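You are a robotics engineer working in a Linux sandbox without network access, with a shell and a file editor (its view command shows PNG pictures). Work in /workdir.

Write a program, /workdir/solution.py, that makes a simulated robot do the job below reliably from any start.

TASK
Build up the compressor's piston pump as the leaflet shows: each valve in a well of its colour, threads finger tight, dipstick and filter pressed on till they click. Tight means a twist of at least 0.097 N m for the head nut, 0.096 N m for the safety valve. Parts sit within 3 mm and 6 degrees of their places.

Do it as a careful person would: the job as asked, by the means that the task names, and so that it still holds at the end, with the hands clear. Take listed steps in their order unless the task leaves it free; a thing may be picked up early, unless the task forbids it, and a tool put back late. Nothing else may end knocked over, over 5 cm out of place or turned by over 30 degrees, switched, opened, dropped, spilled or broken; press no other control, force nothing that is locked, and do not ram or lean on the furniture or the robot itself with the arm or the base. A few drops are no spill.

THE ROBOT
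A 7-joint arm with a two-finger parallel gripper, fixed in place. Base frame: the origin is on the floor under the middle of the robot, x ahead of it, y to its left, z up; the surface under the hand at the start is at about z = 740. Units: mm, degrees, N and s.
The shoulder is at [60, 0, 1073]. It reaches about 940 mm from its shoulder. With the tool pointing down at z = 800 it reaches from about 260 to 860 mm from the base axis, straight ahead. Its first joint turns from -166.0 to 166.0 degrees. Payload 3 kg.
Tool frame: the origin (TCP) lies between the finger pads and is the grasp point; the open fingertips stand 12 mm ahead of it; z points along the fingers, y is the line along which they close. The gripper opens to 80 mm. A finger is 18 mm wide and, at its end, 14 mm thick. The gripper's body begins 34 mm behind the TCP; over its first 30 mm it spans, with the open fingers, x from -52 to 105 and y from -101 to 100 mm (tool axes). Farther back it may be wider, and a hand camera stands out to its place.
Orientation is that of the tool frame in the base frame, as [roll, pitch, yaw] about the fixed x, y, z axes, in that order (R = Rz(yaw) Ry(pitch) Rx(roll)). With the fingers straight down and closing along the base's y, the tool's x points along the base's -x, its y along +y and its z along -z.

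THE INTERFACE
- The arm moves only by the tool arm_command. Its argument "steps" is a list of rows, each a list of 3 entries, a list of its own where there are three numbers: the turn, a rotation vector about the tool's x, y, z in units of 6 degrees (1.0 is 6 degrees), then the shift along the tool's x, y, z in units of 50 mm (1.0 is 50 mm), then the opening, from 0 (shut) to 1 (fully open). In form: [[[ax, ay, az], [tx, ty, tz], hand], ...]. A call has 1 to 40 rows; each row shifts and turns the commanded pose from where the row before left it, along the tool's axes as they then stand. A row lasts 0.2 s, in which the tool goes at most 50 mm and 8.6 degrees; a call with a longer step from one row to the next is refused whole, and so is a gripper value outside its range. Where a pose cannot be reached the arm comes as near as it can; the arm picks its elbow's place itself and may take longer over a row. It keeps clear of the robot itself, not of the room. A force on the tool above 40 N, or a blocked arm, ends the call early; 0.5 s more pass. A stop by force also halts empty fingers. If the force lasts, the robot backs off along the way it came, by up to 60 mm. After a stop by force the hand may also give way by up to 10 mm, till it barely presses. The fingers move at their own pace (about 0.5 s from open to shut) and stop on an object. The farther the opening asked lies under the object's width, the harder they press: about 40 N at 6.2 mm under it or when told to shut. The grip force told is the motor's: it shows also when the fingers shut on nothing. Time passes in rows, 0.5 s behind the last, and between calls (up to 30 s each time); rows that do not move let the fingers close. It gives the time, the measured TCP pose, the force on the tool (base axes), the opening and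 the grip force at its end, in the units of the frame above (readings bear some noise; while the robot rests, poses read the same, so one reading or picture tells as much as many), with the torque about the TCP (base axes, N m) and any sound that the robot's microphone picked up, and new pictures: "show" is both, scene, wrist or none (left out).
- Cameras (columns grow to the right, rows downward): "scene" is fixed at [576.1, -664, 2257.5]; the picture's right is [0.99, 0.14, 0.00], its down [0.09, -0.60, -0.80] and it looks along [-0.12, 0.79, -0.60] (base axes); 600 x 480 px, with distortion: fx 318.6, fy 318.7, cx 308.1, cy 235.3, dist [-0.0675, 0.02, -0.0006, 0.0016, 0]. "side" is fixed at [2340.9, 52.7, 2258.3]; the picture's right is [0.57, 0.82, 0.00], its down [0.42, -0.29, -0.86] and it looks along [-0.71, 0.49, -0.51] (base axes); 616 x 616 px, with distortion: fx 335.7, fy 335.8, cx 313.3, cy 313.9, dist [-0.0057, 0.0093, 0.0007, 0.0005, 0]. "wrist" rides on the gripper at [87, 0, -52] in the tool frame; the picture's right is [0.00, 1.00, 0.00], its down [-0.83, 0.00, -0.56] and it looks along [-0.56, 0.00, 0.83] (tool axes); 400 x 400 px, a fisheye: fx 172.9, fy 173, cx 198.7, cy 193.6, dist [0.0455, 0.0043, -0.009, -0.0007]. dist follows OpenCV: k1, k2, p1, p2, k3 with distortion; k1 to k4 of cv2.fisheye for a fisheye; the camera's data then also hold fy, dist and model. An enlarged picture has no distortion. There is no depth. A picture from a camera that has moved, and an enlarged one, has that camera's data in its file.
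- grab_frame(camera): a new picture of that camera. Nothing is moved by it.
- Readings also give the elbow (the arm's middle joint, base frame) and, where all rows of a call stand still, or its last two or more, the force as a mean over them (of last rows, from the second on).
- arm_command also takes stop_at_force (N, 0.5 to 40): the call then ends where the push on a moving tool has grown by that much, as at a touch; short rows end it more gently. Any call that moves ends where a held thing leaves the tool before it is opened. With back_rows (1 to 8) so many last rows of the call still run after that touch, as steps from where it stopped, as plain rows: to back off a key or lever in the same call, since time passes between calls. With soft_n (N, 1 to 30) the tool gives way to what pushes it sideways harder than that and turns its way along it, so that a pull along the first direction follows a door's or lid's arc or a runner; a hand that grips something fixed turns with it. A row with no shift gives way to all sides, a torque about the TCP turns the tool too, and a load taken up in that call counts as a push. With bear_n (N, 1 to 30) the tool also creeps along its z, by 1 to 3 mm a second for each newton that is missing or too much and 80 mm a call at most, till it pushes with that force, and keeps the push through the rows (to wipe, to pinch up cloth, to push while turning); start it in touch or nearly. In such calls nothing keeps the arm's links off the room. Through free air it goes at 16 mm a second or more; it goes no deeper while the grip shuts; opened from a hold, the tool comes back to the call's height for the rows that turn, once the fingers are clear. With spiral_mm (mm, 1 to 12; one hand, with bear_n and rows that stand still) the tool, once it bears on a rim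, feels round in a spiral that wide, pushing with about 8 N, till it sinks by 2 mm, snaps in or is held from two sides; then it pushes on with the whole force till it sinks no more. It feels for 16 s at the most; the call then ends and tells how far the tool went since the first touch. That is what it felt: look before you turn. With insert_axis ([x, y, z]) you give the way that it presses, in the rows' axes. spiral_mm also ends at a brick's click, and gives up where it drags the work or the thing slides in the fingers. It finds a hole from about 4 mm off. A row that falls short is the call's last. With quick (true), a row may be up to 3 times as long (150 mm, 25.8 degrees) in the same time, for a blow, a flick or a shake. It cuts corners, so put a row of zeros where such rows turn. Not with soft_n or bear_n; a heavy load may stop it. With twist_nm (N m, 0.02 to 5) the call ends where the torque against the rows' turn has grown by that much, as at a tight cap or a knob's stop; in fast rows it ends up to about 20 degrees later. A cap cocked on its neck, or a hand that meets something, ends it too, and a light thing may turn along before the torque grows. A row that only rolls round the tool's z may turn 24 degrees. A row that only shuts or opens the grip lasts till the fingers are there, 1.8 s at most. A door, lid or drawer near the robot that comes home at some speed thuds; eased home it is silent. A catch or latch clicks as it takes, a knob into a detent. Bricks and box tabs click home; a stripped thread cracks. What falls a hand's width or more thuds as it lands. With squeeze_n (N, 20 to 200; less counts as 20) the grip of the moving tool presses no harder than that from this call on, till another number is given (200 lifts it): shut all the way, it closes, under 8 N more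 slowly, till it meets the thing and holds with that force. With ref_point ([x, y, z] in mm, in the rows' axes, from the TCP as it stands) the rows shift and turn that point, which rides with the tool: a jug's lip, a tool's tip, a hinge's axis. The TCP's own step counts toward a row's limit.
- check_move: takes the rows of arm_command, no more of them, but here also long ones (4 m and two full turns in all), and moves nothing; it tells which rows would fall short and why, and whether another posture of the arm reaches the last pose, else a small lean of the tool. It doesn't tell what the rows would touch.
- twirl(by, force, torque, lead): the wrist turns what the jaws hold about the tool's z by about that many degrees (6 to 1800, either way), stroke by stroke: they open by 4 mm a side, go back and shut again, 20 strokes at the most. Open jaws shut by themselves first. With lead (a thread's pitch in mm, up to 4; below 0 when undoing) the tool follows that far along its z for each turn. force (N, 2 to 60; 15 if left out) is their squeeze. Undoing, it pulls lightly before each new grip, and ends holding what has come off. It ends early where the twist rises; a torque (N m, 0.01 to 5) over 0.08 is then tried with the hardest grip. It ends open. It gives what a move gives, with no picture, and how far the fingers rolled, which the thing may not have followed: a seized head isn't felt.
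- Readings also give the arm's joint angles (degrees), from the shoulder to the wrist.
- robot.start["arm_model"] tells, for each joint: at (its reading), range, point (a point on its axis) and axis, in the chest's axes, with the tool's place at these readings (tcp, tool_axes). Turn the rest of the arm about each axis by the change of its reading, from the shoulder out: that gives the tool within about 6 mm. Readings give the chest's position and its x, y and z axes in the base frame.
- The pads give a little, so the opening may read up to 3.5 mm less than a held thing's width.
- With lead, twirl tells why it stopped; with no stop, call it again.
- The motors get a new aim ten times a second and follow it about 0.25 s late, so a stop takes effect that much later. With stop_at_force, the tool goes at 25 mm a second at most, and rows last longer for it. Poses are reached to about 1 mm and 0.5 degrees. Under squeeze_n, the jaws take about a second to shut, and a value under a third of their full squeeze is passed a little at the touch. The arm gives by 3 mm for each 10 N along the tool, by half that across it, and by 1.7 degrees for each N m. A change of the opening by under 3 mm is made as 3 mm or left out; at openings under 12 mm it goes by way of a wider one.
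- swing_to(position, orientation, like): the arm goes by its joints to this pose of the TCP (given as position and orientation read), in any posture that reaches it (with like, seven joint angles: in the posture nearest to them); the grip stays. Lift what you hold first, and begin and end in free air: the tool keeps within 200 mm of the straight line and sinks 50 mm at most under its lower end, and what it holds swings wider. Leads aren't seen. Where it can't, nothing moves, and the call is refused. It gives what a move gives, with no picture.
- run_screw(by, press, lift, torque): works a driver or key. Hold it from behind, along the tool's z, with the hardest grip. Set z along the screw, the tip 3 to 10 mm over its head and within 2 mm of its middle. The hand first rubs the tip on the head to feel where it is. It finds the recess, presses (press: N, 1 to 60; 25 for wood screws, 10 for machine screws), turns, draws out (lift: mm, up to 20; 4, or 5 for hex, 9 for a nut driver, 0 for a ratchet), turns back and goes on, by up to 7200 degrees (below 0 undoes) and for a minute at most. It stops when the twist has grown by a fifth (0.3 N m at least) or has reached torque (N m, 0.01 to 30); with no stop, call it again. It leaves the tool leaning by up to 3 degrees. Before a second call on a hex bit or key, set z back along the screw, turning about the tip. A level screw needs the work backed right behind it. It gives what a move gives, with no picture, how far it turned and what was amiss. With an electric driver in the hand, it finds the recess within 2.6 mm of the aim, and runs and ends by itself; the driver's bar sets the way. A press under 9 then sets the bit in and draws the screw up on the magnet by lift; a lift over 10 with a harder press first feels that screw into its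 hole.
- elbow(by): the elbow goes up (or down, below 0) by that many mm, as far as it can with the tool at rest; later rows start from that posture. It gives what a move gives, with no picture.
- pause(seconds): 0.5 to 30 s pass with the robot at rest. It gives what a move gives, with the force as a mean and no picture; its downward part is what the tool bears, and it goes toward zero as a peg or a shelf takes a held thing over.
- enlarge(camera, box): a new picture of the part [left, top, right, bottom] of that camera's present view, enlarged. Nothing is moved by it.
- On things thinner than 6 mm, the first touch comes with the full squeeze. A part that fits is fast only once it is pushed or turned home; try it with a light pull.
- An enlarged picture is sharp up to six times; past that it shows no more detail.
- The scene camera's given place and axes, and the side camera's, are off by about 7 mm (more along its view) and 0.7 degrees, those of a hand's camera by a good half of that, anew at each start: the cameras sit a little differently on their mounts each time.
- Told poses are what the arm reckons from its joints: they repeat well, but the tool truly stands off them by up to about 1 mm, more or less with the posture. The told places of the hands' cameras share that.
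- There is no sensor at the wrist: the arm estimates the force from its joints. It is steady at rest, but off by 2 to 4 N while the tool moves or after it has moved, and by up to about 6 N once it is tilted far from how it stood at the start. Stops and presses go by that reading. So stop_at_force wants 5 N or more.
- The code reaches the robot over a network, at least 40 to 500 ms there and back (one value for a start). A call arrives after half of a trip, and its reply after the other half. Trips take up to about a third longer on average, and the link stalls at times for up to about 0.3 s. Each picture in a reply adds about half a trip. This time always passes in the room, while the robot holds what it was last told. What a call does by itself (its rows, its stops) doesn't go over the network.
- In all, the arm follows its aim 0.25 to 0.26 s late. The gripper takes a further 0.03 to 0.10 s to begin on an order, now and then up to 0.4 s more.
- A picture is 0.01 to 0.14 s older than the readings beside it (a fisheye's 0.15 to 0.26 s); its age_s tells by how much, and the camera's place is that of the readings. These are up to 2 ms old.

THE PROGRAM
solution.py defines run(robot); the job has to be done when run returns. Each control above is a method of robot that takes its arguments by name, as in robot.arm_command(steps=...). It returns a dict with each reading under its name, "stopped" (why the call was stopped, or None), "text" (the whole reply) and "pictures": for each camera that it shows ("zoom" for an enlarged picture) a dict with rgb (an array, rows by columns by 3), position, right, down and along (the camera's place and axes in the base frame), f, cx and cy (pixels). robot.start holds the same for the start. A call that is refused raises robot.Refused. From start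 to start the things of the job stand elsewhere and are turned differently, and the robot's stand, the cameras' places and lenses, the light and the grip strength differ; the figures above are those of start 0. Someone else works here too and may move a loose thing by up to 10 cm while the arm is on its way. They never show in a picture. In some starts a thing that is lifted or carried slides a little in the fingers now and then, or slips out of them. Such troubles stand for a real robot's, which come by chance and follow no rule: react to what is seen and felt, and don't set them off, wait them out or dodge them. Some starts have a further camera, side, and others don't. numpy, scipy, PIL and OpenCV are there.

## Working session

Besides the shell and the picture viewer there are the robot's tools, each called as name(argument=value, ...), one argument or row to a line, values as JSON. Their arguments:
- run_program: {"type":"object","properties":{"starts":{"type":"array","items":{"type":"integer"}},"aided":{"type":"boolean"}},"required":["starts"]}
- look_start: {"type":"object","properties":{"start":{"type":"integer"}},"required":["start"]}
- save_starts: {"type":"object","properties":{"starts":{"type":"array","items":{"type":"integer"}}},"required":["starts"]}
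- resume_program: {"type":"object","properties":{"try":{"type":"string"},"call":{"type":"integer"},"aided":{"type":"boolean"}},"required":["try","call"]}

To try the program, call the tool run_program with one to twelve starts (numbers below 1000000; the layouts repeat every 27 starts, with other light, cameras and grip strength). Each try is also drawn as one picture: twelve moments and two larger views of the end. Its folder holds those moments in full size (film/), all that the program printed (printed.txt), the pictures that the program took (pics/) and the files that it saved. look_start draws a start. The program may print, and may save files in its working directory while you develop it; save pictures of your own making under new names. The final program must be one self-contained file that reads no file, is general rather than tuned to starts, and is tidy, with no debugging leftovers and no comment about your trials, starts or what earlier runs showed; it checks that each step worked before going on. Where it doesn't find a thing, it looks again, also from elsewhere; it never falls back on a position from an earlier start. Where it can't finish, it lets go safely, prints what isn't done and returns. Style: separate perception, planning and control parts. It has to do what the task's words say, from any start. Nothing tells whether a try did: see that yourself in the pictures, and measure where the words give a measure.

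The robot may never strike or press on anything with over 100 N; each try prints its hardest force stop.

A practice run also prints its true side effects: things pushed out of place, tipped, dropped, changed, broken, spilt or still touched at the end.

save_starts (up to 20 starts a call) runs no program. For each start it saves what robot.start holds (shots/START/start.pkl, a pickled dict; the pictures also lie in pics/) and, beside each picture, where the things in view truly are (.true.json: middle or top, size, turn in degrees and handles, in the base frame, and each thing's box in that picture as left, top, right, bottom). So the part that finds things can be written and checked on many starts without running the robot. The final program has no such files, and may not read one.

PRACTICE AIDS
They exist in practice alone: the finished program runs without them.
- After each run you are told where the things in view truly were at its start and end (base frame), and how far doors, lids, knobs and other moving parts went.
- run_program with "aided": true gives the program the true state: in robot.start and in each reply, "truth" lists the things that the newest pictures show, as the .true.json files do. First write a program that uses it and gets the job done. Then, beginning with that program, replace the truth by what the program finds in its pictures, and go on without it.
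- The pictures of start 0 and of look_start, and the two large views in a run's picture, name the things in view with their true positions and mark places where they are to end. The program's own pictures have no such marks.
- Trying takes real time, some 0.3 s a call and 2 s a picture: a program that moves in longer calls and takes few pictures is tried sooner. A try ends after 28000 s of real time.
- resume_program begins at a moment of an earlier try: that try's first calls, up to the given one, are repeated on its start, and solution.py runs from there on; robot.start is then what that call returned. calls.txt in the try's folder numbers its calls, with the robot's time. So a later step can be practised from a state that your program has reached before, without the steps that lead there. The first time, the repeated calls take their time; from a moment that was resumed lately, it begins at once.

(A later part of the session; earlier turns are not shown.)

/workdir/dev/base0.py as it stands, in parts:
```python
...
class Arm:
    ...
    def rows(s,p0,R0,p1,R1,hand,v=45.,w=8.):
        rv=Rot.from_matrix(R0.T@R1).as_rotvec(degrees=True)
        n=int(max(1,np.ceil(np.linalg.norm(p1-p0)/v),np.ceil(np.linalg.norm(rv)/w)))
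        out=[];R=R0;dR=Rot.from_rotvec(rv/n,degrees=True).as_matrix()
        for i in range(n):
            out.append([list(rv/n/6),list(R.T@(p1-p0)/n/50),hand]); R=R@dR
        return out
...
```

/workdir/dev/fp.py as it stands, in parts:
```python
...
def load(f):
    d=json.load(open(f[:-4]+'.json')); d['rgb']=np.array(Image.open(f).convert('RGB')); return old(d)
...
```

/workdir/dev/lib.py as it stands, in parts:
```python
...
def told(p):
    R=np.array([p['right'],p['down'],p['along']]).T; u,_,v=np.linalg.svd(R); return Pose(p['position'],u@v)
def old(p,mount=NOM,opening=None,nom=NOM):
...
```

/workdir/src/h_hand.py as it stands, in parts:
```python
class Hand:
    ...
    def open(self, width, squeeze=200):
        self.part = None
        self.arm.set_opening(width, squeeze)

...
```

View /workdir/view/a.png

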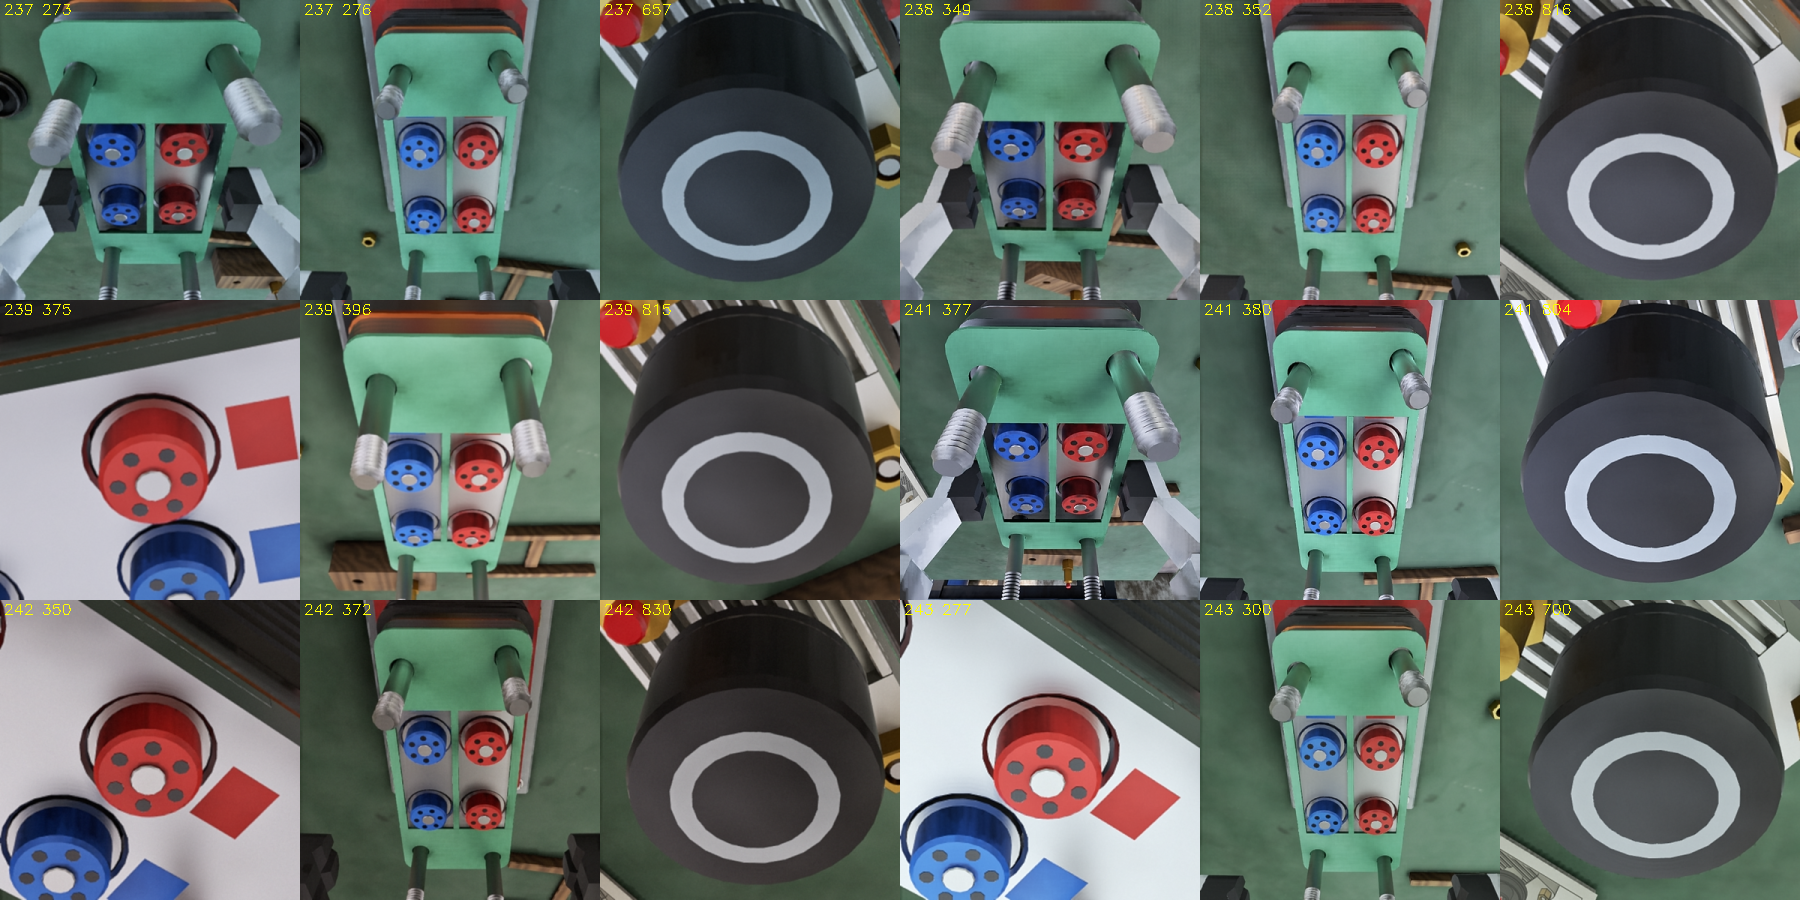

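```bash
cd /workdir && python dev/chk.py 063_start244 063_start245 063_start246 063_start247 063_start248 063_start249
```

```text
(no output)
```

View /workdir/view/a.png

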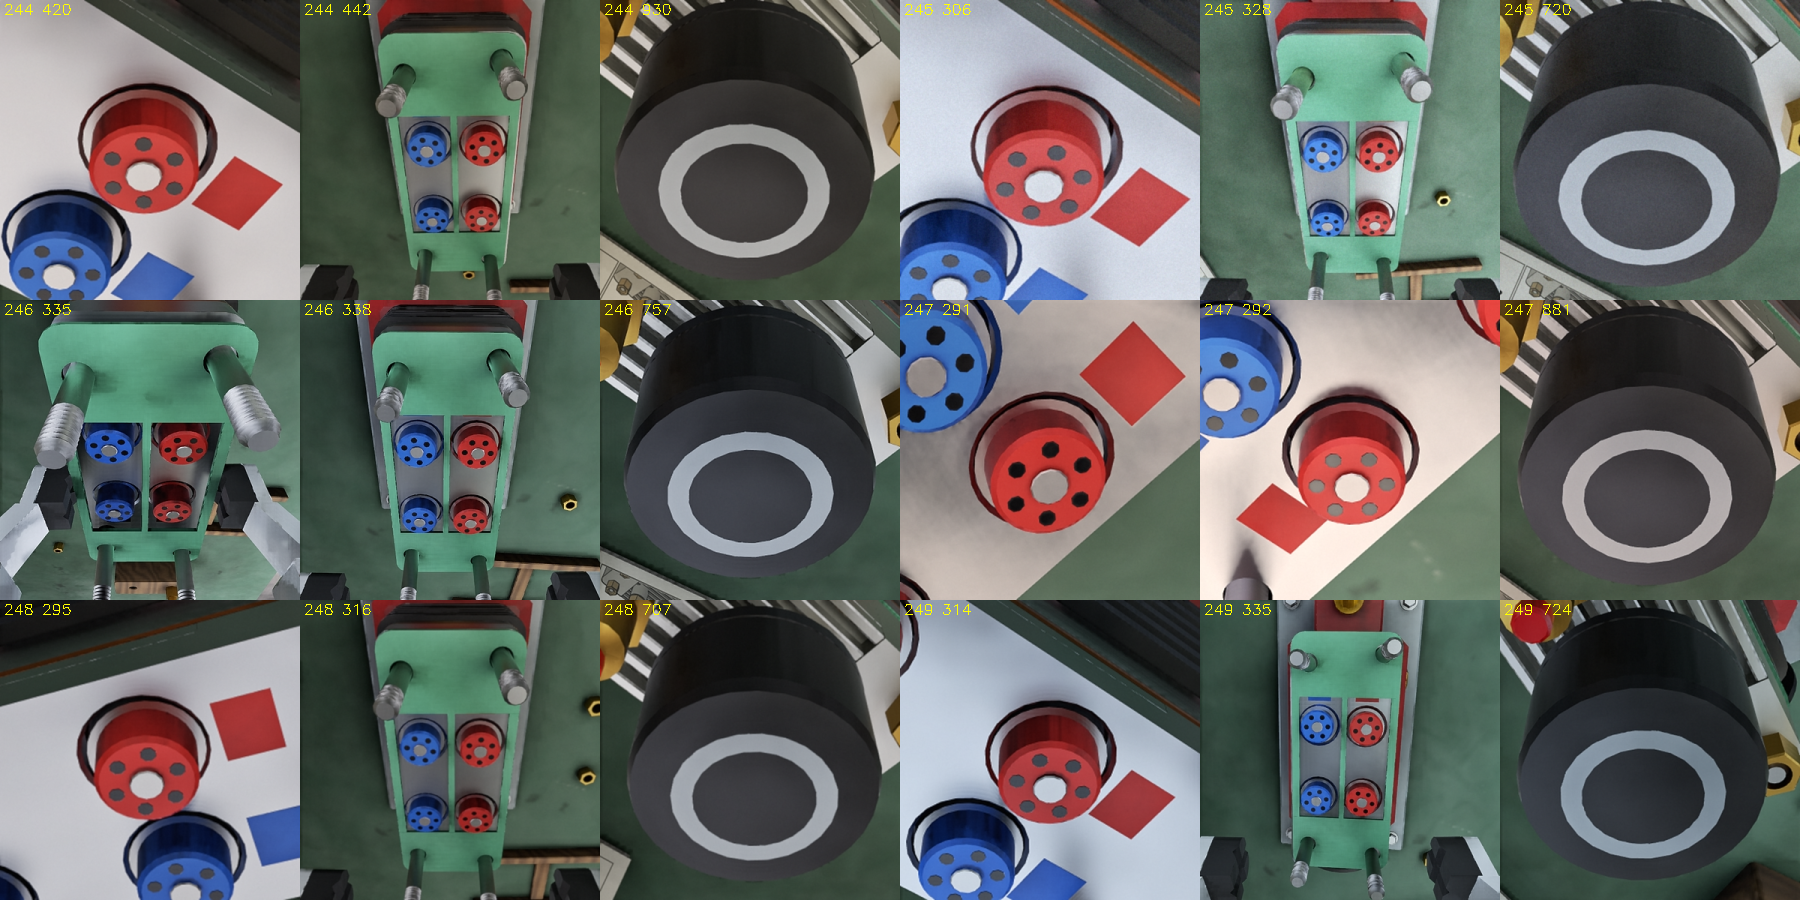

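```bash
cd /workdir && head -5 runs/063_start249/calls.txt | cut -c1-200; for s in 237 238 239 241 242 243 244 245 246 247 248 249; do echo "$s: $(grep -ci click runs/063_start$s/calls.txt) clicks, $(grep -ci 'crack' runs/063_start$s/calls.txt) cracks, $(grep -ci thud runs/063_start$s/calls.txt) thuds"; done; cat src/h_hand.py src/i_job.py
```

```text
1 3.5 s swing_to
2 3.8 s enlarge
3 4.2 s enlarge
4 7.0 s swing_to
5 7.2 s enlarge
237: 0 clicks, 0 cracks, 0 thuds
238: 0 clicks, 0 cracks, 0 thuds
239: 0 clicks, 0 cracks, 0 thuds
241: 0 clicks, 0 cracks, 0 thuds
242: 0 clicks, 0 cracks, 0 thuds
243: 0 clicks, 0 cracks, 0 thuds
244: 0 clicks, 0 cracks, 0 thuds
245: 0 clicks, 0 cracks, 0 thuds
246: 0 clicks, 0 cracks, 0 thuds
247: 0 clicks, 0 cracks, 0 thuds
248: 0 clicks, 0 cracks, 0 thuds
249: 0 clicks, 0 cracks, 0 thuds


class Hand:
    """Takes parts, and lays, presses or screws them into their seats."""

    TRIES = [(0, 0), (0, 0), (0.7, 0), (-0.7, 0), (0, 0.7), (0, -0.7)]
    PITCH = 1.25
    HARDEST_PUSH = 32.0
    FINGER_TIGHT = 45.0  # the squeeze with which threads are turned

    def __init__(self, arm, eye, scene, planner):
        self.arm, self.eye, self.scene, self.planner = arm, eye, scene, planner
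        self.part = self.grasp = self.held = None
        self.goal = None  # the pose that the hand has last gone for

    def take(self, part, plan, squeeze):
        """Looks at a part from close by, grips it and lifts it."""
        arm, grasp = self.arm, plan.grasp
        part.pose, self.grasp = plan.source, grasp
        self.goal = grasp.at(part)
        arm.rise()
        arm.opening_aim = min(grasp.opening, FULL_OPENING)
        arm.travel(self.goal.shifted(48 * Z))
        picture = self.eye.look(part.corners(), 12)
        pose, agreement = part.measure([picture], 4, 6, self.scene.bodies(part))
        if agreement < 0.42:
            raise Missing("it is not where it was")
        part.pose = pose
        tool = grasp.at(part)
        if part.check_ends([picture]) or self.planner.rate(tool, grasp.opening, part, least=0.3) is None:
            raise Trouble("it has to be taken another way")
        self.reach_for(offset(tool, 0.7 * arm.lag(picture.tool)))
        arm.set_opening(0, squeeze)
        self.part, self.held = part, grasp.hold(part)
        if not arm.holds(grasp.width):
            raise Missing("the fingers did not get it")
        self.scene.replace(UNSEEN)
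        arm.move(arm.aim.shifted(12 * Z), step=6)
        self.look_at_held(1.0)

    def reach_for(self, aim):
        """Brings the open fingers down round a part, and notes what they meet on the way."""
        arm = self.arm
        is_thin = self.grasp.floor == 0  # the fingertips then feel their way to what it lies on
        if arm.follow([aim.shifted(35 * Z), aim.shifted(3 * is_thin * Z)], step=4, rest=2, stop_at_force=10):
            if arm.pose.p[2] > aim.p[2] + 2.5:
                tips = arm.pose @ dots([0], np.array([-1, 1]) * (arm.opening / 2 + 7), FINGERTIP)
                self.scene.fixtures += [Body(UNSEEN, Pose(tip)) for tip in tips]
                raise Lost("something is in the way of the fingers")
        elif is_thin:
            arm.follow([aim.shifted(-5 * Z)], step=0.5, rest=1, stop_at_force=6)
            arm.follow([arm.aim.shifted(-1.2 * Z)], rest=1)

    def carry(self, target):
        """Takes the held part, at a moderate pace, to somewhere over a pose."""
        goal = target @ self.held.inverse()
        way = self.planner.carrying(self.arm.aim, goal, self.part, self.held, self.grasp.width)
        if way and self.arm.can_follow(way[1:]):
            self.arm.move(*way[1:], step=20, degrees=8.5)
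        else:
            self.arm.travel(goal.shifted(45 * Z))

    def look_at_held(self, reach):
        """Measures how the part sits between the fingers. Returns the tool's pose."""
        part, others = self.part, self.scene.bodies(self.part)
        if not self.arm.holds(self.grasp.width):
            raise Lost("it slipped out of the fingers")
        picture = self.eye.look(Body(part.shape, self.arm.pose @ self.held).corners(), 8)
        turns = (0, 30) if part.kind.period == 60 else (0,)
        guesses = [Body(part.shape, picture.tool @ self.held @ Pose.level((0, 0, 0), spin)) for spin in turns]
        for reach in (reach, 2.5, 5):
            spread = np.array([min(3 * reach, 10), 0.5, min(5 * reach, 14), 1, 5 * reach, 1])
            pose, agreement = max((locate(guess, [picture], spread, others, picture.tool) for guess in guesses),
                                  key=lambda fit: fit[1])
            if agreement > 0.5:
                self.held = picture.tool.inverse() @ pose
                return picture.tool
        raise Trouble("it cannot be made out between the fingers")

    def look_at_host(self):
        """How far the pump's top layer shows to be off its known place, with the arm as it stands."""
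        host = [self.scene.pump, *[part for part in self.scene.fitted if part.kind.period == 360]][-1]
        top = self.scene.pump.pose @ dots((-66, 66), (-28, 28), host.pose.p[2] - self.scene.pump.pose.p[2] + 20)
        picture = self.eye.look(top, 4)
        others = [*self.scene.bodies(self.part), Body(self.part.shape, picture.tool @ self.held)]
        others.remove(host)
        pose, agreement = refine(host, [picture], (1, 1, 1, 0, 0, 0.5), others)
        tag('host', off=pose.p - host.pose.p, agreement=agreement)
        return (pose.p - host.pose.p) * (1, 1, 0) * (agreement > 0.6 and apart(pose.p, host.pose.p) < 2.5)

    def line_up(self, target, entry):
        """Brings the held part just over its entry. Returns the aim that takes it to the target."""
        lags = []
        for height, reach in ((10, 1.0), (4, 0.4)):
            aim = offset(target @ self.held.inverse(), np.mean(lags or [np.zeros(6)], axis=0))
            self.arm.follow([aim.shifted((entry + height) * Z)], step=5, rest=2, stop_at_force=12)
            lags.append(self.arm.lag(self.look_at_held(reach)))
        return offset(target @ self.held.inverse(), np.mean(lags, axis=0))

    def height_over(self, target):
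        return (self.arm.pose @ self.held).p[2] - target.p[2]

    def insert(self, step, target):
        """Lowers the held part into its seat, and tries again a little aside where it catches."""
        arm, entry, rest = self.arm, step.entry, step.rest
        self.goal = target.shifted(rest * Z) @ self.held.inverse()
        self.carry(target.shifted((entry + 10) * Z))
        if entry < 15:
            target = target.shifted(self.look_at_host())
        for x, y in self.TRIES:
            aim = self.line_up(target.shifted((x, y, 0)), entry)
            if not self.planner.rate(target.shifted(rest * Z) @ self.held.inverse(), self.grasp.width, self.part, -1.5):
                raise Trouble("it has slid too far in the fingers")
            arm.sounds = ""
            if not arm.follow([aim.shifted(max(rest, entry - 4) * Z)], step=1, rest=1, stop_at_force=8):
                arm.follow([aim.shifted(rest * Z)], step=2.5 if entry > 20 else 1, rest=2,
                           stop_at_force=14 if step.finish == "press" else 8)
            self.look_at_held(0.6)
            if self.height_over(target) < rest + step.sinks and apart((arm.pose @ self.held).p, target.p) < 2.5:
                return
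            arm.move(arm.aim.shifted((entry + 30 - self.height_over(target)) * Z), step=8)
        raise Trouble("it does not go into its seat")

    def is_caught(self, step, seat):
        """Draws the held part out of its seat if it is in there. Returns whether it would not come."""
        arm = self.arm
        return (np.linalg.norm((arm.pose @ self.held).p - seat.p) < step.entry + 2
                and arm.follow([arm.aim.shifted(15 * Z)], step=3, rest=1, stop_at_force=25))

    def open(self, width, squeeze=200):
        self.part = None
        self.arm.set_opening(width, squeeze)

    def let_go(self, gap):
        self.open(self.grasp.width + 2 * gap)
        self.arm.move(self.arm.aim.shifted(55 * Z), step=12)

    def set_down(self, target):
        """Brings the held part to a pose on the bench, or just over it, and lets go."""
        tool = target @ self.held.inverse()
        self.carry(target)
        self.arm.follow([tool.shifted(6 * Z)], step=5, rest=1, stop_at_force=10)
        self.arm.follow([tool], step=2, rest=2, stop_at_force=8)
        self.part.pose = target
        self.let_go(5.5)

    def set_down_here(self):
        """Lowers the held part till it touches whatever is under it, and lets go."""
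        height = Body(self.part.shape, self.arm.pose @ self.held).bottom - self.scene.level
        self.arm.follow([self.arm.pose.shifted(-height * Z)], step=5, rest=1, stop_at_force=8)
        self.let_go(5.5)

    def nudge(self, nudge):
        """Moves a part along with the fingers together."""
        arm, self.goal = self.arm, nudge.tool
        arm.rise()
        self.open(2)
        arm.travel(nudge.tool.shifted(25 * Z))
        arm.follow([nudge.tool.shifted(-8 * nudge.bears * Z)], step=1.5, rest=1, stop_at_force=6)
        if nudge.bears:
            arm.follow([arm.aim.shifted(-3.5 * Z)], step=1, rest=1)
        arm.follow([arm.aim.shifted(nudge.shift)], step=3, rest=1, stop_at_force=25 if nudge.bears else 14)
        self.scene.replace(UNSEEN)
        arm.move(arm.aim.shifted(3 * Z - 3 * unit(nudge.shift)), arm.aim.shifted(30 * Z), step=10)

    def press(self, target):
        """Pushes the held part down ever harder till it clicks."""
        arm, start = self.arm, self.arm.aim
        for depth in np.arange(1.5, 26, 1.5):
            if arm.has_heard_a_click or arm.force[2] > self.HARDEST_PUSH:
                break
            if arm.follow([start.shifted(-depth * Z)]):
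                break
        arm.follow([Pose(np.r_[start.p[:2], arm.pose.p[2]], start.R)], step=5, rest=2)
        tag('press', clicked=arm.has_heard_a_click, depth=depth)
        if not arm.has_heard_a_click:
            self.look_at_held(1.0)
            if self.height_over(target) > 0.8:
                raise Trouble("it does not click home")

    def screw(self, step, target, height):
        """Turns a part down its thread from this height, stroke by stroke, and then tightens it."""
        arm, wide = self.arm, step.fitting[0].width + 2 * step.gap
        first, span = self.planner.stroke(step, target) or (None, 0)
        if first is None:
            raise OutOfReach("there is no room to turn it")
        is_poised = self.part is not None and arm.aim.angle_to(first) < 6
        lag = arm.lag(arm.pose) * (1, 1, 0, 1, 1, 0) * is_poised

        def at(angle, turned):
            lift = max(0.0, height - SCREW_LIFT - self.PITCH * turned / 360)
            return offset(first.nudged([0, 0, -lift, 0, 0, angle]), lag)

        if is_poised:
            pivot = Pose(target.p)
            arm.follow([pivot @ Pose.level(-0.4 * k * Z, -20 * k) @ pivot.inverse() @ arm.aim
                        for k in (1, 2, 3)], rest=1)
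            self.open(wide, self.FINGER_TIGHT)
            arm.move(at(0, 0), degrees=ROLL)
        else:
            if self.part:
                self.let_go(step.gap)
            arm.rise()
            self.open(wide, self.FINGER_TIGHT)
            arm.travel(at(0, 0).shifted(25 * Z))
            arm.follow([at(0, 0)], step=4, rest=2, stop_at_force=10)
        for turned in range(span, int(360 * step.turns * height / step.rest) + 1, span):
            arm.stroke(at(span, turned), span, wide)
        twists = [0.0]
        while min(twists[-2:]) < step.twist and len(twists) < 20:
            twists.append(self.tighten([at(angle, np.inf) for angle in range(0, 61, 15)], step))
            tag('tight', twist=twists[-1])
        arm.move(arm.aim.shifted(55 * Z), step=12)
        if min(twists[-2:]) < step.twist:
            raise Trouble("it does not get tight")

    def tighten(self, poses, step):
        """Rolls the shut fingers through these poses. Returns the twist that the hexagon bore, in N m.

        A hexagon that stays behind forces the jaws apart, and its corners then have a known lever.
        """
        arm, width, widths, grips = self.arm, step.fitting[0].width, [], []
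        arm.opening_aim = 0
        for pose in poses:
            arm.follow([pose], degrees=ROLL, rest=2)
            widths.append(arm.opening)
            grips.append(arm.reply["finger_force"])
        arm.set_opening(width + 2 * step.gap, self.FINGER_TIGHT)
        arm.move(poses[0], degrees=ROLL)
        lever = 0.7 * width / np.sqrt(3)
        return lever * min(grips[1:]) / 1000 if np.ptp(widths[1:]) > 0.06 * width else 0.0


# ======================================================================================
# The job
# ======================================================================================

class Job:
    """Goes through the leaflet's steps, and checks each before the next."""

    ROUNDS = 30

    def __init__(self, robot):
        self.scene, self.arm = Scene(), Arm(robot)
        self.eye, self.planner = Eye(robot, self.arm), Planner(self.arm.kinematics, self.scene)
        self.scout = Scout(self.arm, self.eye, self.scene, self.planner)
        self.hand = Hand(self.arm, self.eye, self.scene, self.planner)
        self.steps = leaflet_steps()
        self.part = None  # the part that is being worked on
        self.missed = None  # the kinds that have to be searched for, and where to begin

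    def run(self):
        self.scout.find_pump()
        self.scout.search(BENCH_KINDS)
        for part, step in self.planner.awkward(self.steps):
            self.persist(step, functools.partial(self.clear_out, part, part.middle))
        valve_steps = [step for step in self.steps if step.kind.shape is VALVE]
        while self.steps:
            for step in valve_steps if self.steps[0].kind is MINT_KIND else ():
                self.review(step)
            self.persist(self.steps[0], self.fit)
            self.steps.pop(0)

    def review(self, step):
        """Checks a part once more before it is covered, and fits it anew if it has left its seat."""
        part = min(self.scene.fitted, key=lambda part: np.linalg.norm(part.pose.p - self.seat_of(step).p))
        self.scene.fitted.remove(part)
        self.scene.loose.append(part)
        self.steps.insert(0, step)
        self.persist(step, self.fit)
        self.steps.pop(0)

    def persist(self, step, action):
        """Repeats an action for a step till it says that it is done, and mends what goes wrong."""
        self.planner.letdowns.clear()
        for _ in range(self.ROUNDS):
            self.hand.goal = None
            try:
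                if self.hand.part:
                    self.put_down(step)
                elif self.missed:
                    self.scout.search(*self.missed, self.levels(step))
                    self.missed = None
                elif action(step):
                    return
            except Trouble as trouble:
                print(f"The {step.kind.name}: {trouble}.")
                if self.hand.goal and type(trouble) is not Lost:
                    self.planner.letdowns.append(self.hand.goal)
                if isinstance(trouble, Missing):
                    self.scout.misses.append(self.part)
                if isinstance(trouble, Lost) and self.part in self.scene.loose:
                    self.lose()
        raise Unfinished(f"the {step.kind.name} could not be fitted")

    def lose(self):
        """Gives up the present part's place, and has it searched for where it was last."""
        arm, hand = self.arm, self.hand
        self.scene.forget(self.part)
        self.missed = ([self.part.kind], arm.pose.p if hand.part else self.part.middle)
        if arm.opening_aim == 0:
            hand.open(max(hand.grasp.width, arm.opening) + 6)

    def seat_of(self, step):
        return self.scene.pump.pose @ Pose(step.seat)

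    def levels(self, step):
        """The heights on the pump at which a step's part may come to lie."""
        tops = [part.pose.p[2] + 2 * part.shape.solids[0].half[2]
                for part in self.scene.fitted if part.kind.period == 360]
        deck = self.scene.pump.pose.p[2]
        levels = [self.seat_of(step).p[2] + step.kind.shape.low[2] + 3, max([deck, *tops]),
                  deck + STUD_TOP, deck + SHELF, deck + OIL_HOLE[2]]
        return [level for k, level in enumerate(levels) if all(abs(level - other) > 8 for other in levels[:k])]

    def clear_out(self, part, place, step):
        """Moves a part from its place to a better one while the pump is still low, if that can be done."""
        plan = part in self.scene.loose and apart(part.middle, place) < 10 and self.planner.moving(part, step)
        if plan:
            self.part = part
            self.hand.take(part, plan, step.squeeze)
        return not plan

    def put_down(self, step):
        hand, part, seat = self.hand, self.hand.part, self.seat_of(step)
        if hand.is_caught(step, seat):
            part.pose = seat.shifted(step.rest * Z)
            hand.let_go(step.gap)
            return
        target = self.planner.placing(self.arm.aim, part, hand.held, hand.grasp, step, seat)
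        if target is None:
            raise Unfinished(f"there is no place to put the {part.kind.name} down")
        hand.set_down(target)
        if rests_so(part.kind, target, self.scene.level):
            part.pose = target.shifted((self.scene.level - part.bottom) * Z)
        else:
            self.lose()

    def fit(self, step):
        """Takes a step's part a stage further. Returns whether it then sits as it should."""
        hand, seat = self.hand, self.seat_of(step)
        if not self.scene.of_kind(step.kind):
            self.scene.strayed.add(step.kind)
            self.scout.search([step.kind])
        parts = sorted(self.scene.of_kind(step.kind), key=lambda part: abs(radius_of(part.pose.p) - 550))
        if not parts:
            raise Unfinished(f"no {step.kind.name} was found")
        self.part = min(parts, key=lambda part: step.height_in(seat, part.pose))
        height = step.height_in(seat, self.part.pose)
        if step.finish == "screw" and height < step.rest + 2:
            self.screw(step, seat, min(height, step.rest))
        elif step.finish != "lay" or height > SEATED:
            self.part, plan = self.choose(parts, step, seat)
            if plan is None:
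                self.draw_clear()
                return False
            hand.take(self.part, plan, step.squeeze)
            if plan.target is None:
                return False
            _, target = self.planner.seating(step, seat, self.part, plan.grasp.width, hand.held)
            self.seat(step, target or plan.target)
        if not self.scout.inspect(self.part, step, seat) and step.finish == "lay":
            raise Lost("it cannot be made out in its place")
        if step.height_in(seat, self.part.pose) > SEATED:
            raise Trouble("it does not sit in its place")
        self.scene.loose.remove(self.part)
        self.scene.fitted.append(self.part)
        return True

    def choose(self, parts, step, seat):
        """One of these parts and a plan for it, if possible one that takes it straight to its seat.

        One that lies on top of the pump comes first, since it is in the others' way.
        """
        parts = [part for part in parts if part.middle[2] > self.scene.pump.pose.p[2]] or parts
        for planning in (functools.partial(self.planner.fitting, seat=seat), self.planner.moving):
            for part in parts:
                plan = planning(part, step)
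                if plan:
                    return part, plan
        return parts[0], None

    def draw_clear(self):
        nudge = self.planner.nudging(self.part)
        if nudge is None:
            self.planner.letdowns.clear()
            self.scene.replace(UNSEEN)
            raise Missing("the hand cannot get at it")
        self.hand.nudge(nudge)
        self.planner.letdowns.append(nudge.tool)
        self.part.pose = self.part.pose.shifted(0.7 * nudge.shift)
        self.lose()

    def seat(self, step, target):
        """Brings the held part into its seat, finishes it as its step says, and lets go."""
        self.hand.insert(step, target)
        self.part.pose = target
        if step.finish == "screw":
            self.screw(step, target, step.rest)
            return
        if step.finish == "press":
            self.hand.press(target)
        self.hand.let_go(step.gap)

    def screw(self, step, target, height):
        self.part.pose = target
        try:
            self.hand.screw(step, target, height)
        except Trouble as trouble:
            self.hand.open(step.fitting[0].width + 2 * step.gap)
            is_there = self.scout.look_round_seat(self.part, step)
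            raise (Trouble if is_there else Lost)(str(trouble)) from None

    def stand_down(self):
        """Puts down what the hand may hold, and leaves it high over the bench."""
        hand = self.hand
        for action in (lambda: hand.part and self.put_down(self.steps[0]),
                       lambda: hand.part and hand.set_down_here(), self.arm.rise):
            try:
                action()
            except (Trouble, Unfinished) as trouble:
                print(f"While standing down: {trouble}.")


def run(robot):
    job = Job(robot)
    try:
        job.run()
    except (Trouble, Unfinished, robot.Refused) as trouble:
        print(f"Stopped: {trouble}.")
        print("Not done:", ", ".join(step.kind.name for step in job.steps))
    job.stand_down()
```

```bash
cd /workdir && python - <<'E'
import glob,pickle,os,collections,numpy as np
C=collections.Counter(); Zs=collections.Counter()
for d in sorted(glob.glob('runs/0[456]*_start*')):
    if not os.path.exists(d+'/log.pkl'): continue
    try: log=pickle.load(open(d+'/log.pkl','rb'))
    except Exception: continue
    pr=[(n,v) for n,e in enumerate(log) for t,v in e.get('tags',[]) if t=='press']
    for k,(n,v) in enumerate(pr): C[bool(v['clicked'])]+=1
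    for n,v in pr:
        if not v['clicked']: print('no click',d,n,v)
    T=[t for e in log[-60:] for t in (e.get('reply') or {}).get('truth') or [] if t['name']=='pump dipstick']
    if T and pr: Zs[(float(T[-1]['centre'][2]),all(v['clicked'] for _,v in pr))]+=1
print(C); print(Zs)
E
grep -n "DIPSTICK\|press" src/e_planning.py | head -20
```

```text
Counter({True: 208})
Counter({(798.0, True): 91})
187:    finish: str = "lay"  # or "press" or "screw"
221:        Step(DIPSTICK_KIND, OIL_HOLE, 36, 1.5, side_on(grasps(22, 14, (50, 57, 64, 85, 90, 95))),
222:             side_on(dipstick), squeeze=200, finish="press"),
240:             squeeze=200, finish="press"),
244:             grasps(15, 50, any_lean, floors=(1.5, 8)), squeeze=200, finish="press")]
365:                found.append((grasp.cost + lean / 4 + roll / 2, grasp, list(itertools.compress(guises, suits))))
```

```bash
cd /workdir && python - <<'E'
import glob,cv2,json,numpy as np
W=300; rows=[]
def files(s): return sorted(glob.glob(f'runs/063_start{s}/pics/*_zoom.png'),key=lambda f:int(f.split('/')[-1].split('_')[0]))
def tile(f,s):
    im=cv2.imread(f); k=W/max(im.shape[:2]); im=cv2.resize(im,None,fx=k,fy=k,interpolation=cv2.INTER_AREA)
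    t=np.zeros((W,W,3),np.uint8); t[:im.shape[0],:im.shape[1]]=im[:W,:W]; cv2.putText(t,f'{s} '+f.split('/')[-1][:3],(3,14),0,.5,(0,255,255),1); return t
def green(f):
    im=cv2.imread(f); h=cv2.cvtColor(im,cv2.COLOR_BGR2HSV); return ((h[...,0]>100)&(h[...,0]<128)&(h[...,1]>130)&(h[...,2]>90)).mean()
F=files(247); G=[f for f in F if 292<int(f.split('/')[-1].split('_')[0])<330]; rows.append(np.hstack([tile(f,247) for f in G[-6:]]+[np.zeros((W,W,3),np.uint8)]*(6-len(G[-6:]))))
# pictures of the whole head with the filter base in the hand
T=[]
for s in (241,245,246,247,248,249):
    F=files(s); c=[]
    for f in F[-45:]:
        d=json.load(open(f[:-3]+'json')); c.append((d['f']/cv2.imread(f).shape[1],d['position'][2],f))
    c=[x for x in c if x[1]>990]; c.sort(); T.append([tile(x[2],s) for x in c[:3]])
for i in range(0,6,2): rows.append(np.hstack(T[i]+T[i+1]))
cv2.imwrite('view/a.png',np.vstack(rows))
E
```

```text
(no output)
```

View /workdir/view/a.png

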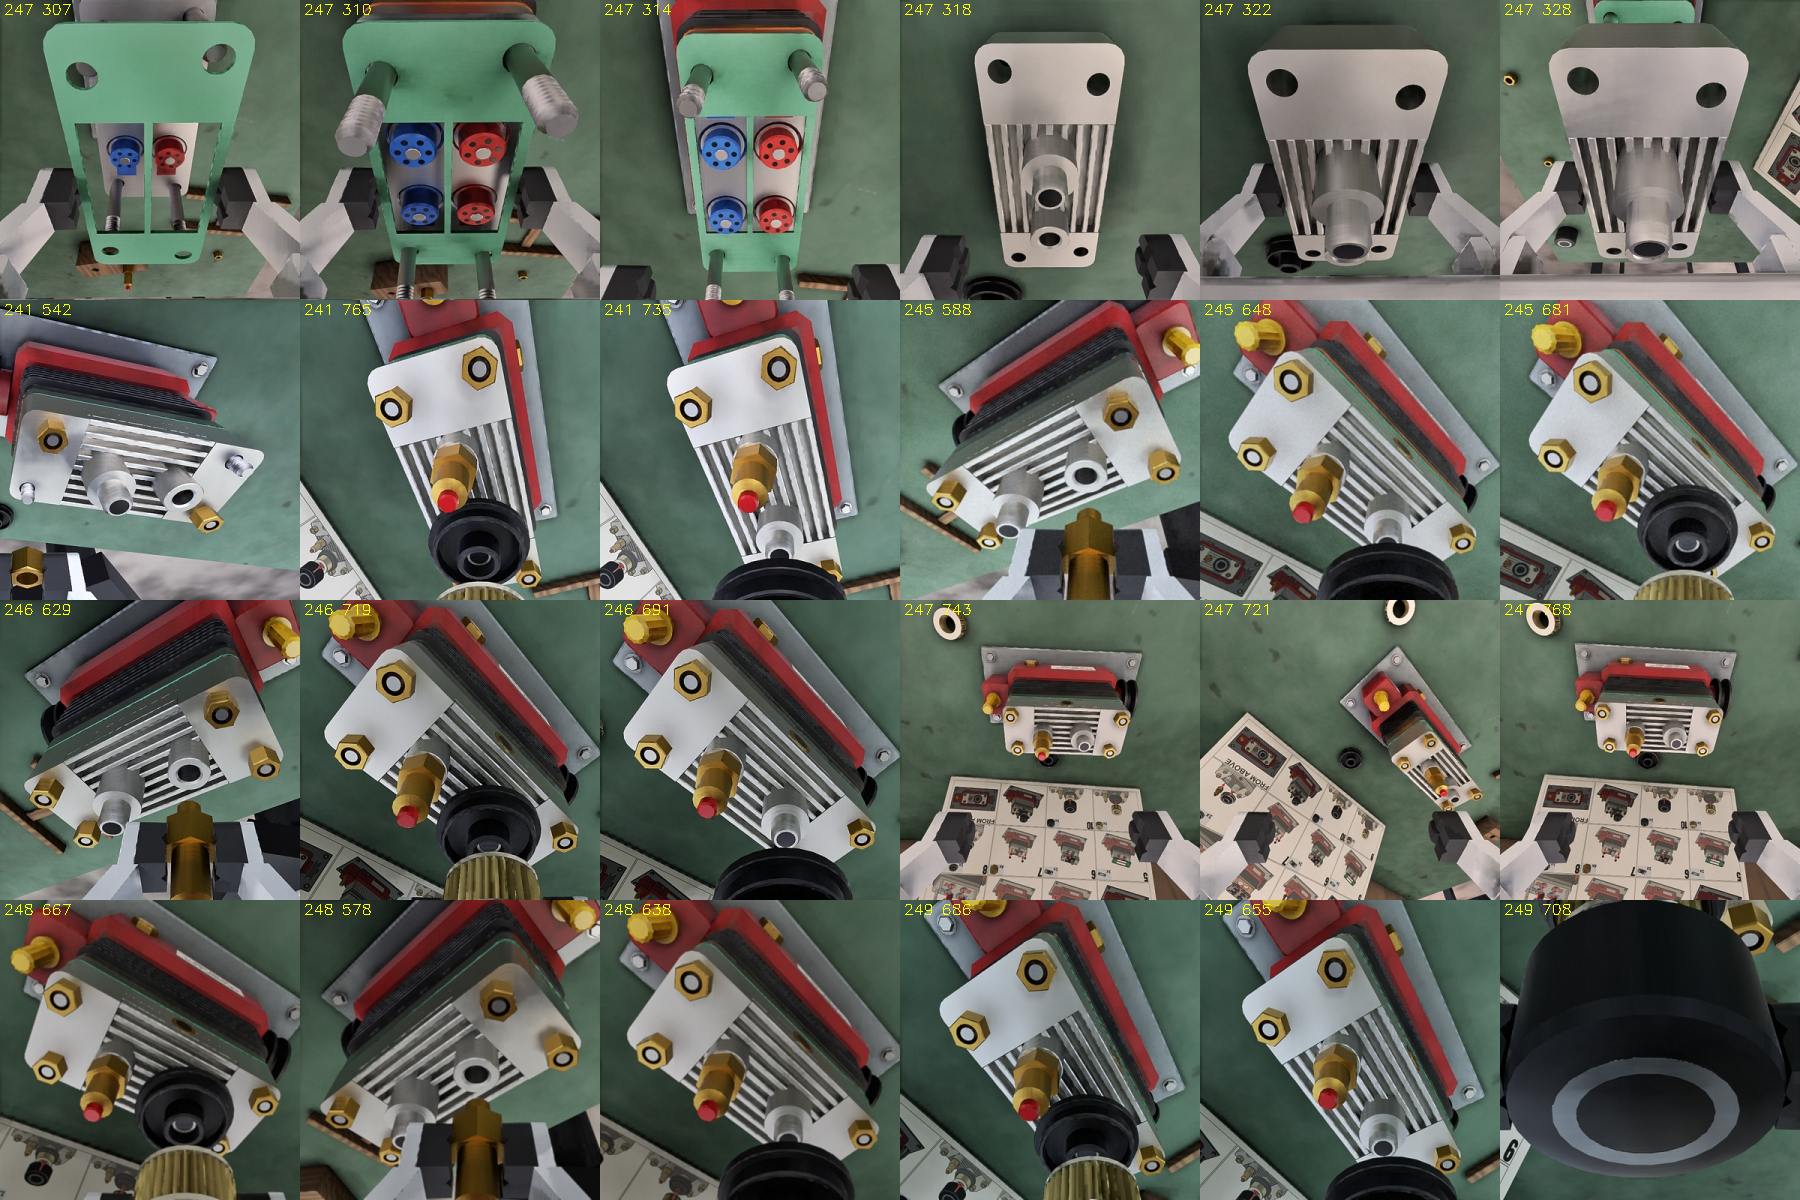

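```bash
cd /workdir && sed -n 60,175p runs/063_start249/calls.txt | tr '\n' ';' | cut -c1-4000; echo; cat src/f_control.py
```

```text
60 73.0 s swing_to;61 73.2 s enlarge;62 74.0 s enlarge;63 74.5 s enlarge;64 77.8 s swing_to;65 78.1 s enlarge;66 78.5 s enlarge;67 91.9 s swing_to;68 94.8 s arm_command;69 95.1 s enlarge;70 99.2 s arm_command;71 100.7 s arm_command;72 102.3 s arm_command;73 102.5 s enlarge;74 104.8 s check_move;75 112.8 s arm_command;76 114.7 s arm_command;77 116.5 s arm_command;78 118.0 s arm_command;79 120.2 s arm_command;80 149.2 s arm_command;81 151.8 s swing_to;82 154.6 s arm_command;83 154.8 s enlarge;84 158.8 s arm_command;85 160.3 s arm_command;86 161.9 s arm_command;87 162.1 s enlarge;88 164.1 s check_move;89 171.4 s arm_command;90 173.0 s arm_command;91 174.7 s arm_command;92 176.3 s arm_command;93 178.5 s arm_command;94 181.9 s arm_command;95 184.6 s swing_to;96 187.3 s arm_command;97 187.6 s enlarge;98 191.7 s arm_command;99 193.4 s arm_command;100 195.0 s arm_command;101 195.2 s enlarge;102 197.5 s check_move;103 204.0 s arm_command;104 205.6 s arm_command;105 207.3 s arm_command;106 208.8 s arm_command;107 211.0 s arm_command;108 213.5 s arm_command;109 216.6 s swing_to;110 219.9 s arm_command;111 220.2 s enlarge;112 224.2 s arm_command;113 226.2 s arm_command;114 227.8 s arm_command;115 228.0 s enlarge;116 229.2 s check_move;117 235.7 s arm_command;118 237.3 s arm_command;119 237.6 s enlarge;120 239.4 s arm_command;121 239.6 s enlarge;122 242.6 s arm_command;123 246.8 s arm_command;124 247.1 s enlarge;125 248.9 s arm_command;126 251.0 s arm_command;127 251.3 s enlarge;128 253.8 s arm_command;129 258.2 s swing_to;130 260.7 s arm_command;131 261.0 s enlarge;132 265.0 s arm_command;133 266.6 s arm_command;134 268.1 s arm_command;135 268.4 s enlarge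;136 270.2 s check_move;137 278.0 s arm_command;138 279.5 s arm_command;139 279.8 s enlarge;140 281.7 s arm_command;141 281.9 s enlarge;142 285.0 s arm_command;143 288.8 s arm_command;144 289.0 s enlarge;145 290.3 s arm_command;146 291.2 s arm_command;147 292.1 s arm_command;148 293.1 s arm_command;149 294.0 s arm_command;150 295.0 s arm_command;151 295.9 s arm_command;152 297.1 s arm_command;153 298.4 s arm_command;154 298.6 s enlarge;155 300.9 s arm_command;156 303.0 s arm_command;157 303.3 s enlarge;158 305.7 s arm_command;159 309.0 s swing_to;160 311.5 s arm_command;161 311.8 s enlarge;162 315.9 s arm_command;163 317.4 s arm_command;164 319.0 s arm_command;165 319.3 s enlarge;166 320.7 s check_move;167 329.4 s arm_command;168 331.0 s arm_command;169 331.2 s enlarge;170 333.1 s arm_command;171 333.3 s enlarge;172 336.4 s arm_command;173 341.1 s arm_command;174 341.4 s enlarge;175 343.3 s arm_command;



# ======================================================================================
# Control
# ======================================================================================

ROLL = 23.0  # the most that the hand rolls about its fingers in one row
FELL_SHORT = "it fell short"


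class Trouble(Exception):
    """A step did not go as planned."""


class Lost(Trouble):
    """A part is not where it was thought to be."""


class Missing(Lost):
    """The hand came for a part in vain."""


class Unfinished(Exception):
    """The job cannot be taken any further."""


class OutOfReach(Trouble):
    """The arm cannot get to a pose."""


def rows_through(start, poses, opening, step=40.0, degrees=8.0):
    """The rows of arm_command that take the tool straight from one pose to the next."""
    rows = []
    for goal in poses:
        rotation = turn_vector(start.R.T @ goal.R)
        count = max(1, int(np.ceil(max(np.linalg.norm(goal.p - start.p) / step,
                                       np.linalg.norm(rotation) / degrees))))
        for k in range(count):
            shift = (start.R @ turn(rotation * k / count)).T @ (goal.p - start.p) / count
            rows.append([(rotation / count / 6).tolist(), (shift / 50).tolist(),
                         float(opening / FULL_OPENING)])
        start = goal
    return rows


class Arm:
    """Moves the tool and the fingers, and keeps the latest readings."""

    def __init__(self, robot):
        self.robot, self.kinematics = robot, Kinematics(robot.start)
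        self.sounds = ""
        self.read(robot.start)
        self.aim = self.pose
        self.opening_aim = FULL_OPENING

    def read(self, reply):
        self.reply = reply
        axes = Rotation.from_euler("xyz", reply["orientation"], degrees=True).as_matrix()
        self.pose = Pose(reply["position"], axes)
        self.opening = reply["opening"]
        self.force = np.array(reply["ft_force"])
        self.sounds += str(reply.get("heard") or "")

    def call(self, control, **arguments):
        """Runs a control that moves the arm. Returns why it was stopped, or None."""
        try:
            self.read(control(**arguments))
        except self.robot.Refused as refusal:
            self.aim = self.pose
            raise OutOfReach(f"a move was refused: {refusal}") from None
        stopped = self.reply["stopped"] or (FELL_SHORT if "out of reach" in self.reply["text"] else None)
        if stopped:
            self.aim = self.pose
            if "left the tool" in stopped:
                raise Lost("it slipped out of the fingers")
        return stopped

    def send(self, rows, **options):
        for first in range(0, len(rows), 40):
            stopped = self.call(self.robot.arm_command, steps=rows[first:first + 40], show="none", **options)
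            if stopped:
                return stopped
        return None

    def follow(self, poses, step=40.0, degrees=8.0, rest=0, **options):
        """Goes through these poses. Returns why it was stopped, or None."""
        start, self.aim = self.aim, poses[-1]
        poses = [*poses] + [poses[-1]] * rest
        return self.send(rows_through(start, poses, self.opening_aim, step, degrees), **options)

    def move(self, *poses, **options):
        """Goes through these poses in free air."""
        stopped = self.follow(poses, rest=2, **options)
        miss, twist = np.linalg.norm(self.pose.p - self.aim.p), self.pose.angle_to(self.aim)
        if miss > 2.5 or twist > 1.5:
            self.aim = self.pose
        if stopped or miss > 12 or twist > 5:
            raise Trouble(f"the arm did not get through: {stopped or FELL_SHORT}")

    def can_follow(self, poses):
        """Whether the robot finds all of these poses in reach, one after the other."""
        poses = poses[::-(1 + len(poses) // 40)][::-1]
        rows = rows_through(self.aim, poses, self.opening_aim, np.inf, np.inf)
        return "fall short" not in self.robot.check_move(steps=rows)["text"]

    def ascent(self, tool):
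        return self.kinematics.ascent(tool, self.kinematics.posture(tool)) or self.kinematics.ascent(tool)

    def rise(self):
        """Goes up to where the arm may swing."""
        if self.pose.p[2] < ALOFT - 20:
            way = self.ascent(self.aim) or [self.aim.shifted((ALOFT - self.aim.p[2]) * Z)]
            self.follow(way[:2], rest=2)
            self.aim = self.pose
        if self.pose.p[2] < ALOFT - 70:
            raise Trouble("the arm did not get up")

    def swing_to(self, goal, angles):
        axes = goal.R @ turn((0.01, 0.01, 0))  # roll and yaw are not defined at a pitch of just 90
        orientation = Rotation.from_matrix(axes).as_euler("xyz", degrees=True)
        stopped = self.call(self.robot.swing_to, position=goal.p.tolist(),
                            orientation=orientation.tolist(), like=angles.tolist())
        self.aim = self.pose
        if stopped:
            raise Trouble(f"the arm did not get through: {stopped}")

    def travel(self, goal, **options):
        """Goes up, across and down again, and arrives with the elbow up."""
        way = self.ascent(goal)
        if way is None:
            raise OutOfReach("a pose is out of reach")
        clear, above, angles = way
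        self.rise()
        try:
            self.swing_to(above, angles)
        except OutOfReach:
            for angle in np.linspace(bearing(self.pose.p - SHOULDER), angles[0], 4):
                via = polar_pose(angle, 520, ALOFT + 50, EASY_TWIST)
                self.swing_to(via, self.kinematics.posture(via))
            self.swing_to(above, angles)
        if np.linalg.norm(goal.p - above.p) > 1:
            self.move(clear, goal, **options)

    def lag(self, pose):
        """What has to be added to an aim for the tool to be there, if it now has this pose."""
        return np.r_[self.aim.p - pose.p, turn_vector(self.aim.R @ pose.R.T)]

    def set_opening(self, width, squeeze=200):
        self.opening_aim = min(width, FULL_OPENING)
        self.follow([self.aim], rest=2, squeeze_n=squeeze)

    def stroke(self, end, angle, opening):
        """Shuts the fingers, rolls by an angle to a pose, opens them and rolls back."""
        start, self.aim, self.opening_aim = self.aim, Pose(end.p, self.aim.R), opening
        halfway = end @ Pose.level((0, 0, 0), -angle / 2)
        rows = rows_through(start, [start, halfway, end, end], 0, degrees=ROLL)
        rows += rows_through(end, [end, halfway, self.aim, self.aim], opening, degrees=ROLL)
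        stopped = self.send(rows)
        if stopped:
            raise Trouble(f"a stroke did not get through: {stopped}")

    @property
    def has_heard_a_click(self):
        return "snap" in self.sounds or "click" in self.sounds

    def holds(self, width):
        return self.opening_aim == 0 and abs(self.opening - width + 0.5) < 4


def offset(pose, lag):
    return Pose(pose.p + lag[:3], turn(lag[3:]) @ pose.R)


class Eye:
    """Takes pictures with the hand camera."""

    def __init__(self, robot, arm):
        self.robot, self.arm = robot, arm
        self.lens = robot.start["pictures"]["wrist"]
        self.told_mounts = [arm.pose.inverse() @ self.told_pose(self.lens)]
        self.mount = self.told_mounts[0]

    @staticmethod
    def told_pose(data):
        axes = np.array([data["right"], data["down"], data["along"]]).T
        return Pose(data["position"], Rotation.from_matrix(axes).as_matrix())

    def look(self, points, margin=6.0):
        """An enlarged picture of these points, with a margin in pixels of the plain picture."""
        rays = (self.arm.pose @ self.mount).inverse() @ np.atleast_2d(points)
        angle = np.arctan2(np.linalg.norm(rays[:, :2], axis=1), rays[:, 2])
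        angle = angle * (1 + sum(k * angle ** (2 * n + 2) for n, k in enumerate(self.lens["dist"])))
        centre = np.array([self.lens["cx"], self.lens["cy"]])
        pixels = np.clip(self.lens["f"] * angle[:, None] * unit(rays[:, :2]), -140, 140) + centre
        half = np.clip(np.ptp(pixels, axis=0).max() / 2 + margin, 28, 110)
        middle = np.clip((pixels.min(0) + pixels.max(0)) / 2, centre - 150 + half, centre + 150 - half)
        return self.zoom(np.r_[middle - half, middle + half])

    def zoom(self, box):
        data = self.robot.enlarge(camera="wrist", box=[float(b) for b in box])["pictures"]["zoom"]
        told = self.told_pose(data)
        if len(self.told_mounts) < 12:
            self.told_mounts.append(self.arm.pose.inverse() @ told)
        axes = Rotation.from_matrix([mount.R for mount in self.told_mounts]).mean().as_matrix()
        told_mount = Pose(np.mean([mount.p for mount in self.told_mounts], axis=0), axes)
        opening = self.arm.opening if self.arm.opening < FULL_OPENING - 1 else FULL_OPENING - 0.1
        return Picture(data, told @ told_mount.inverse(), self.mount, opening)
```

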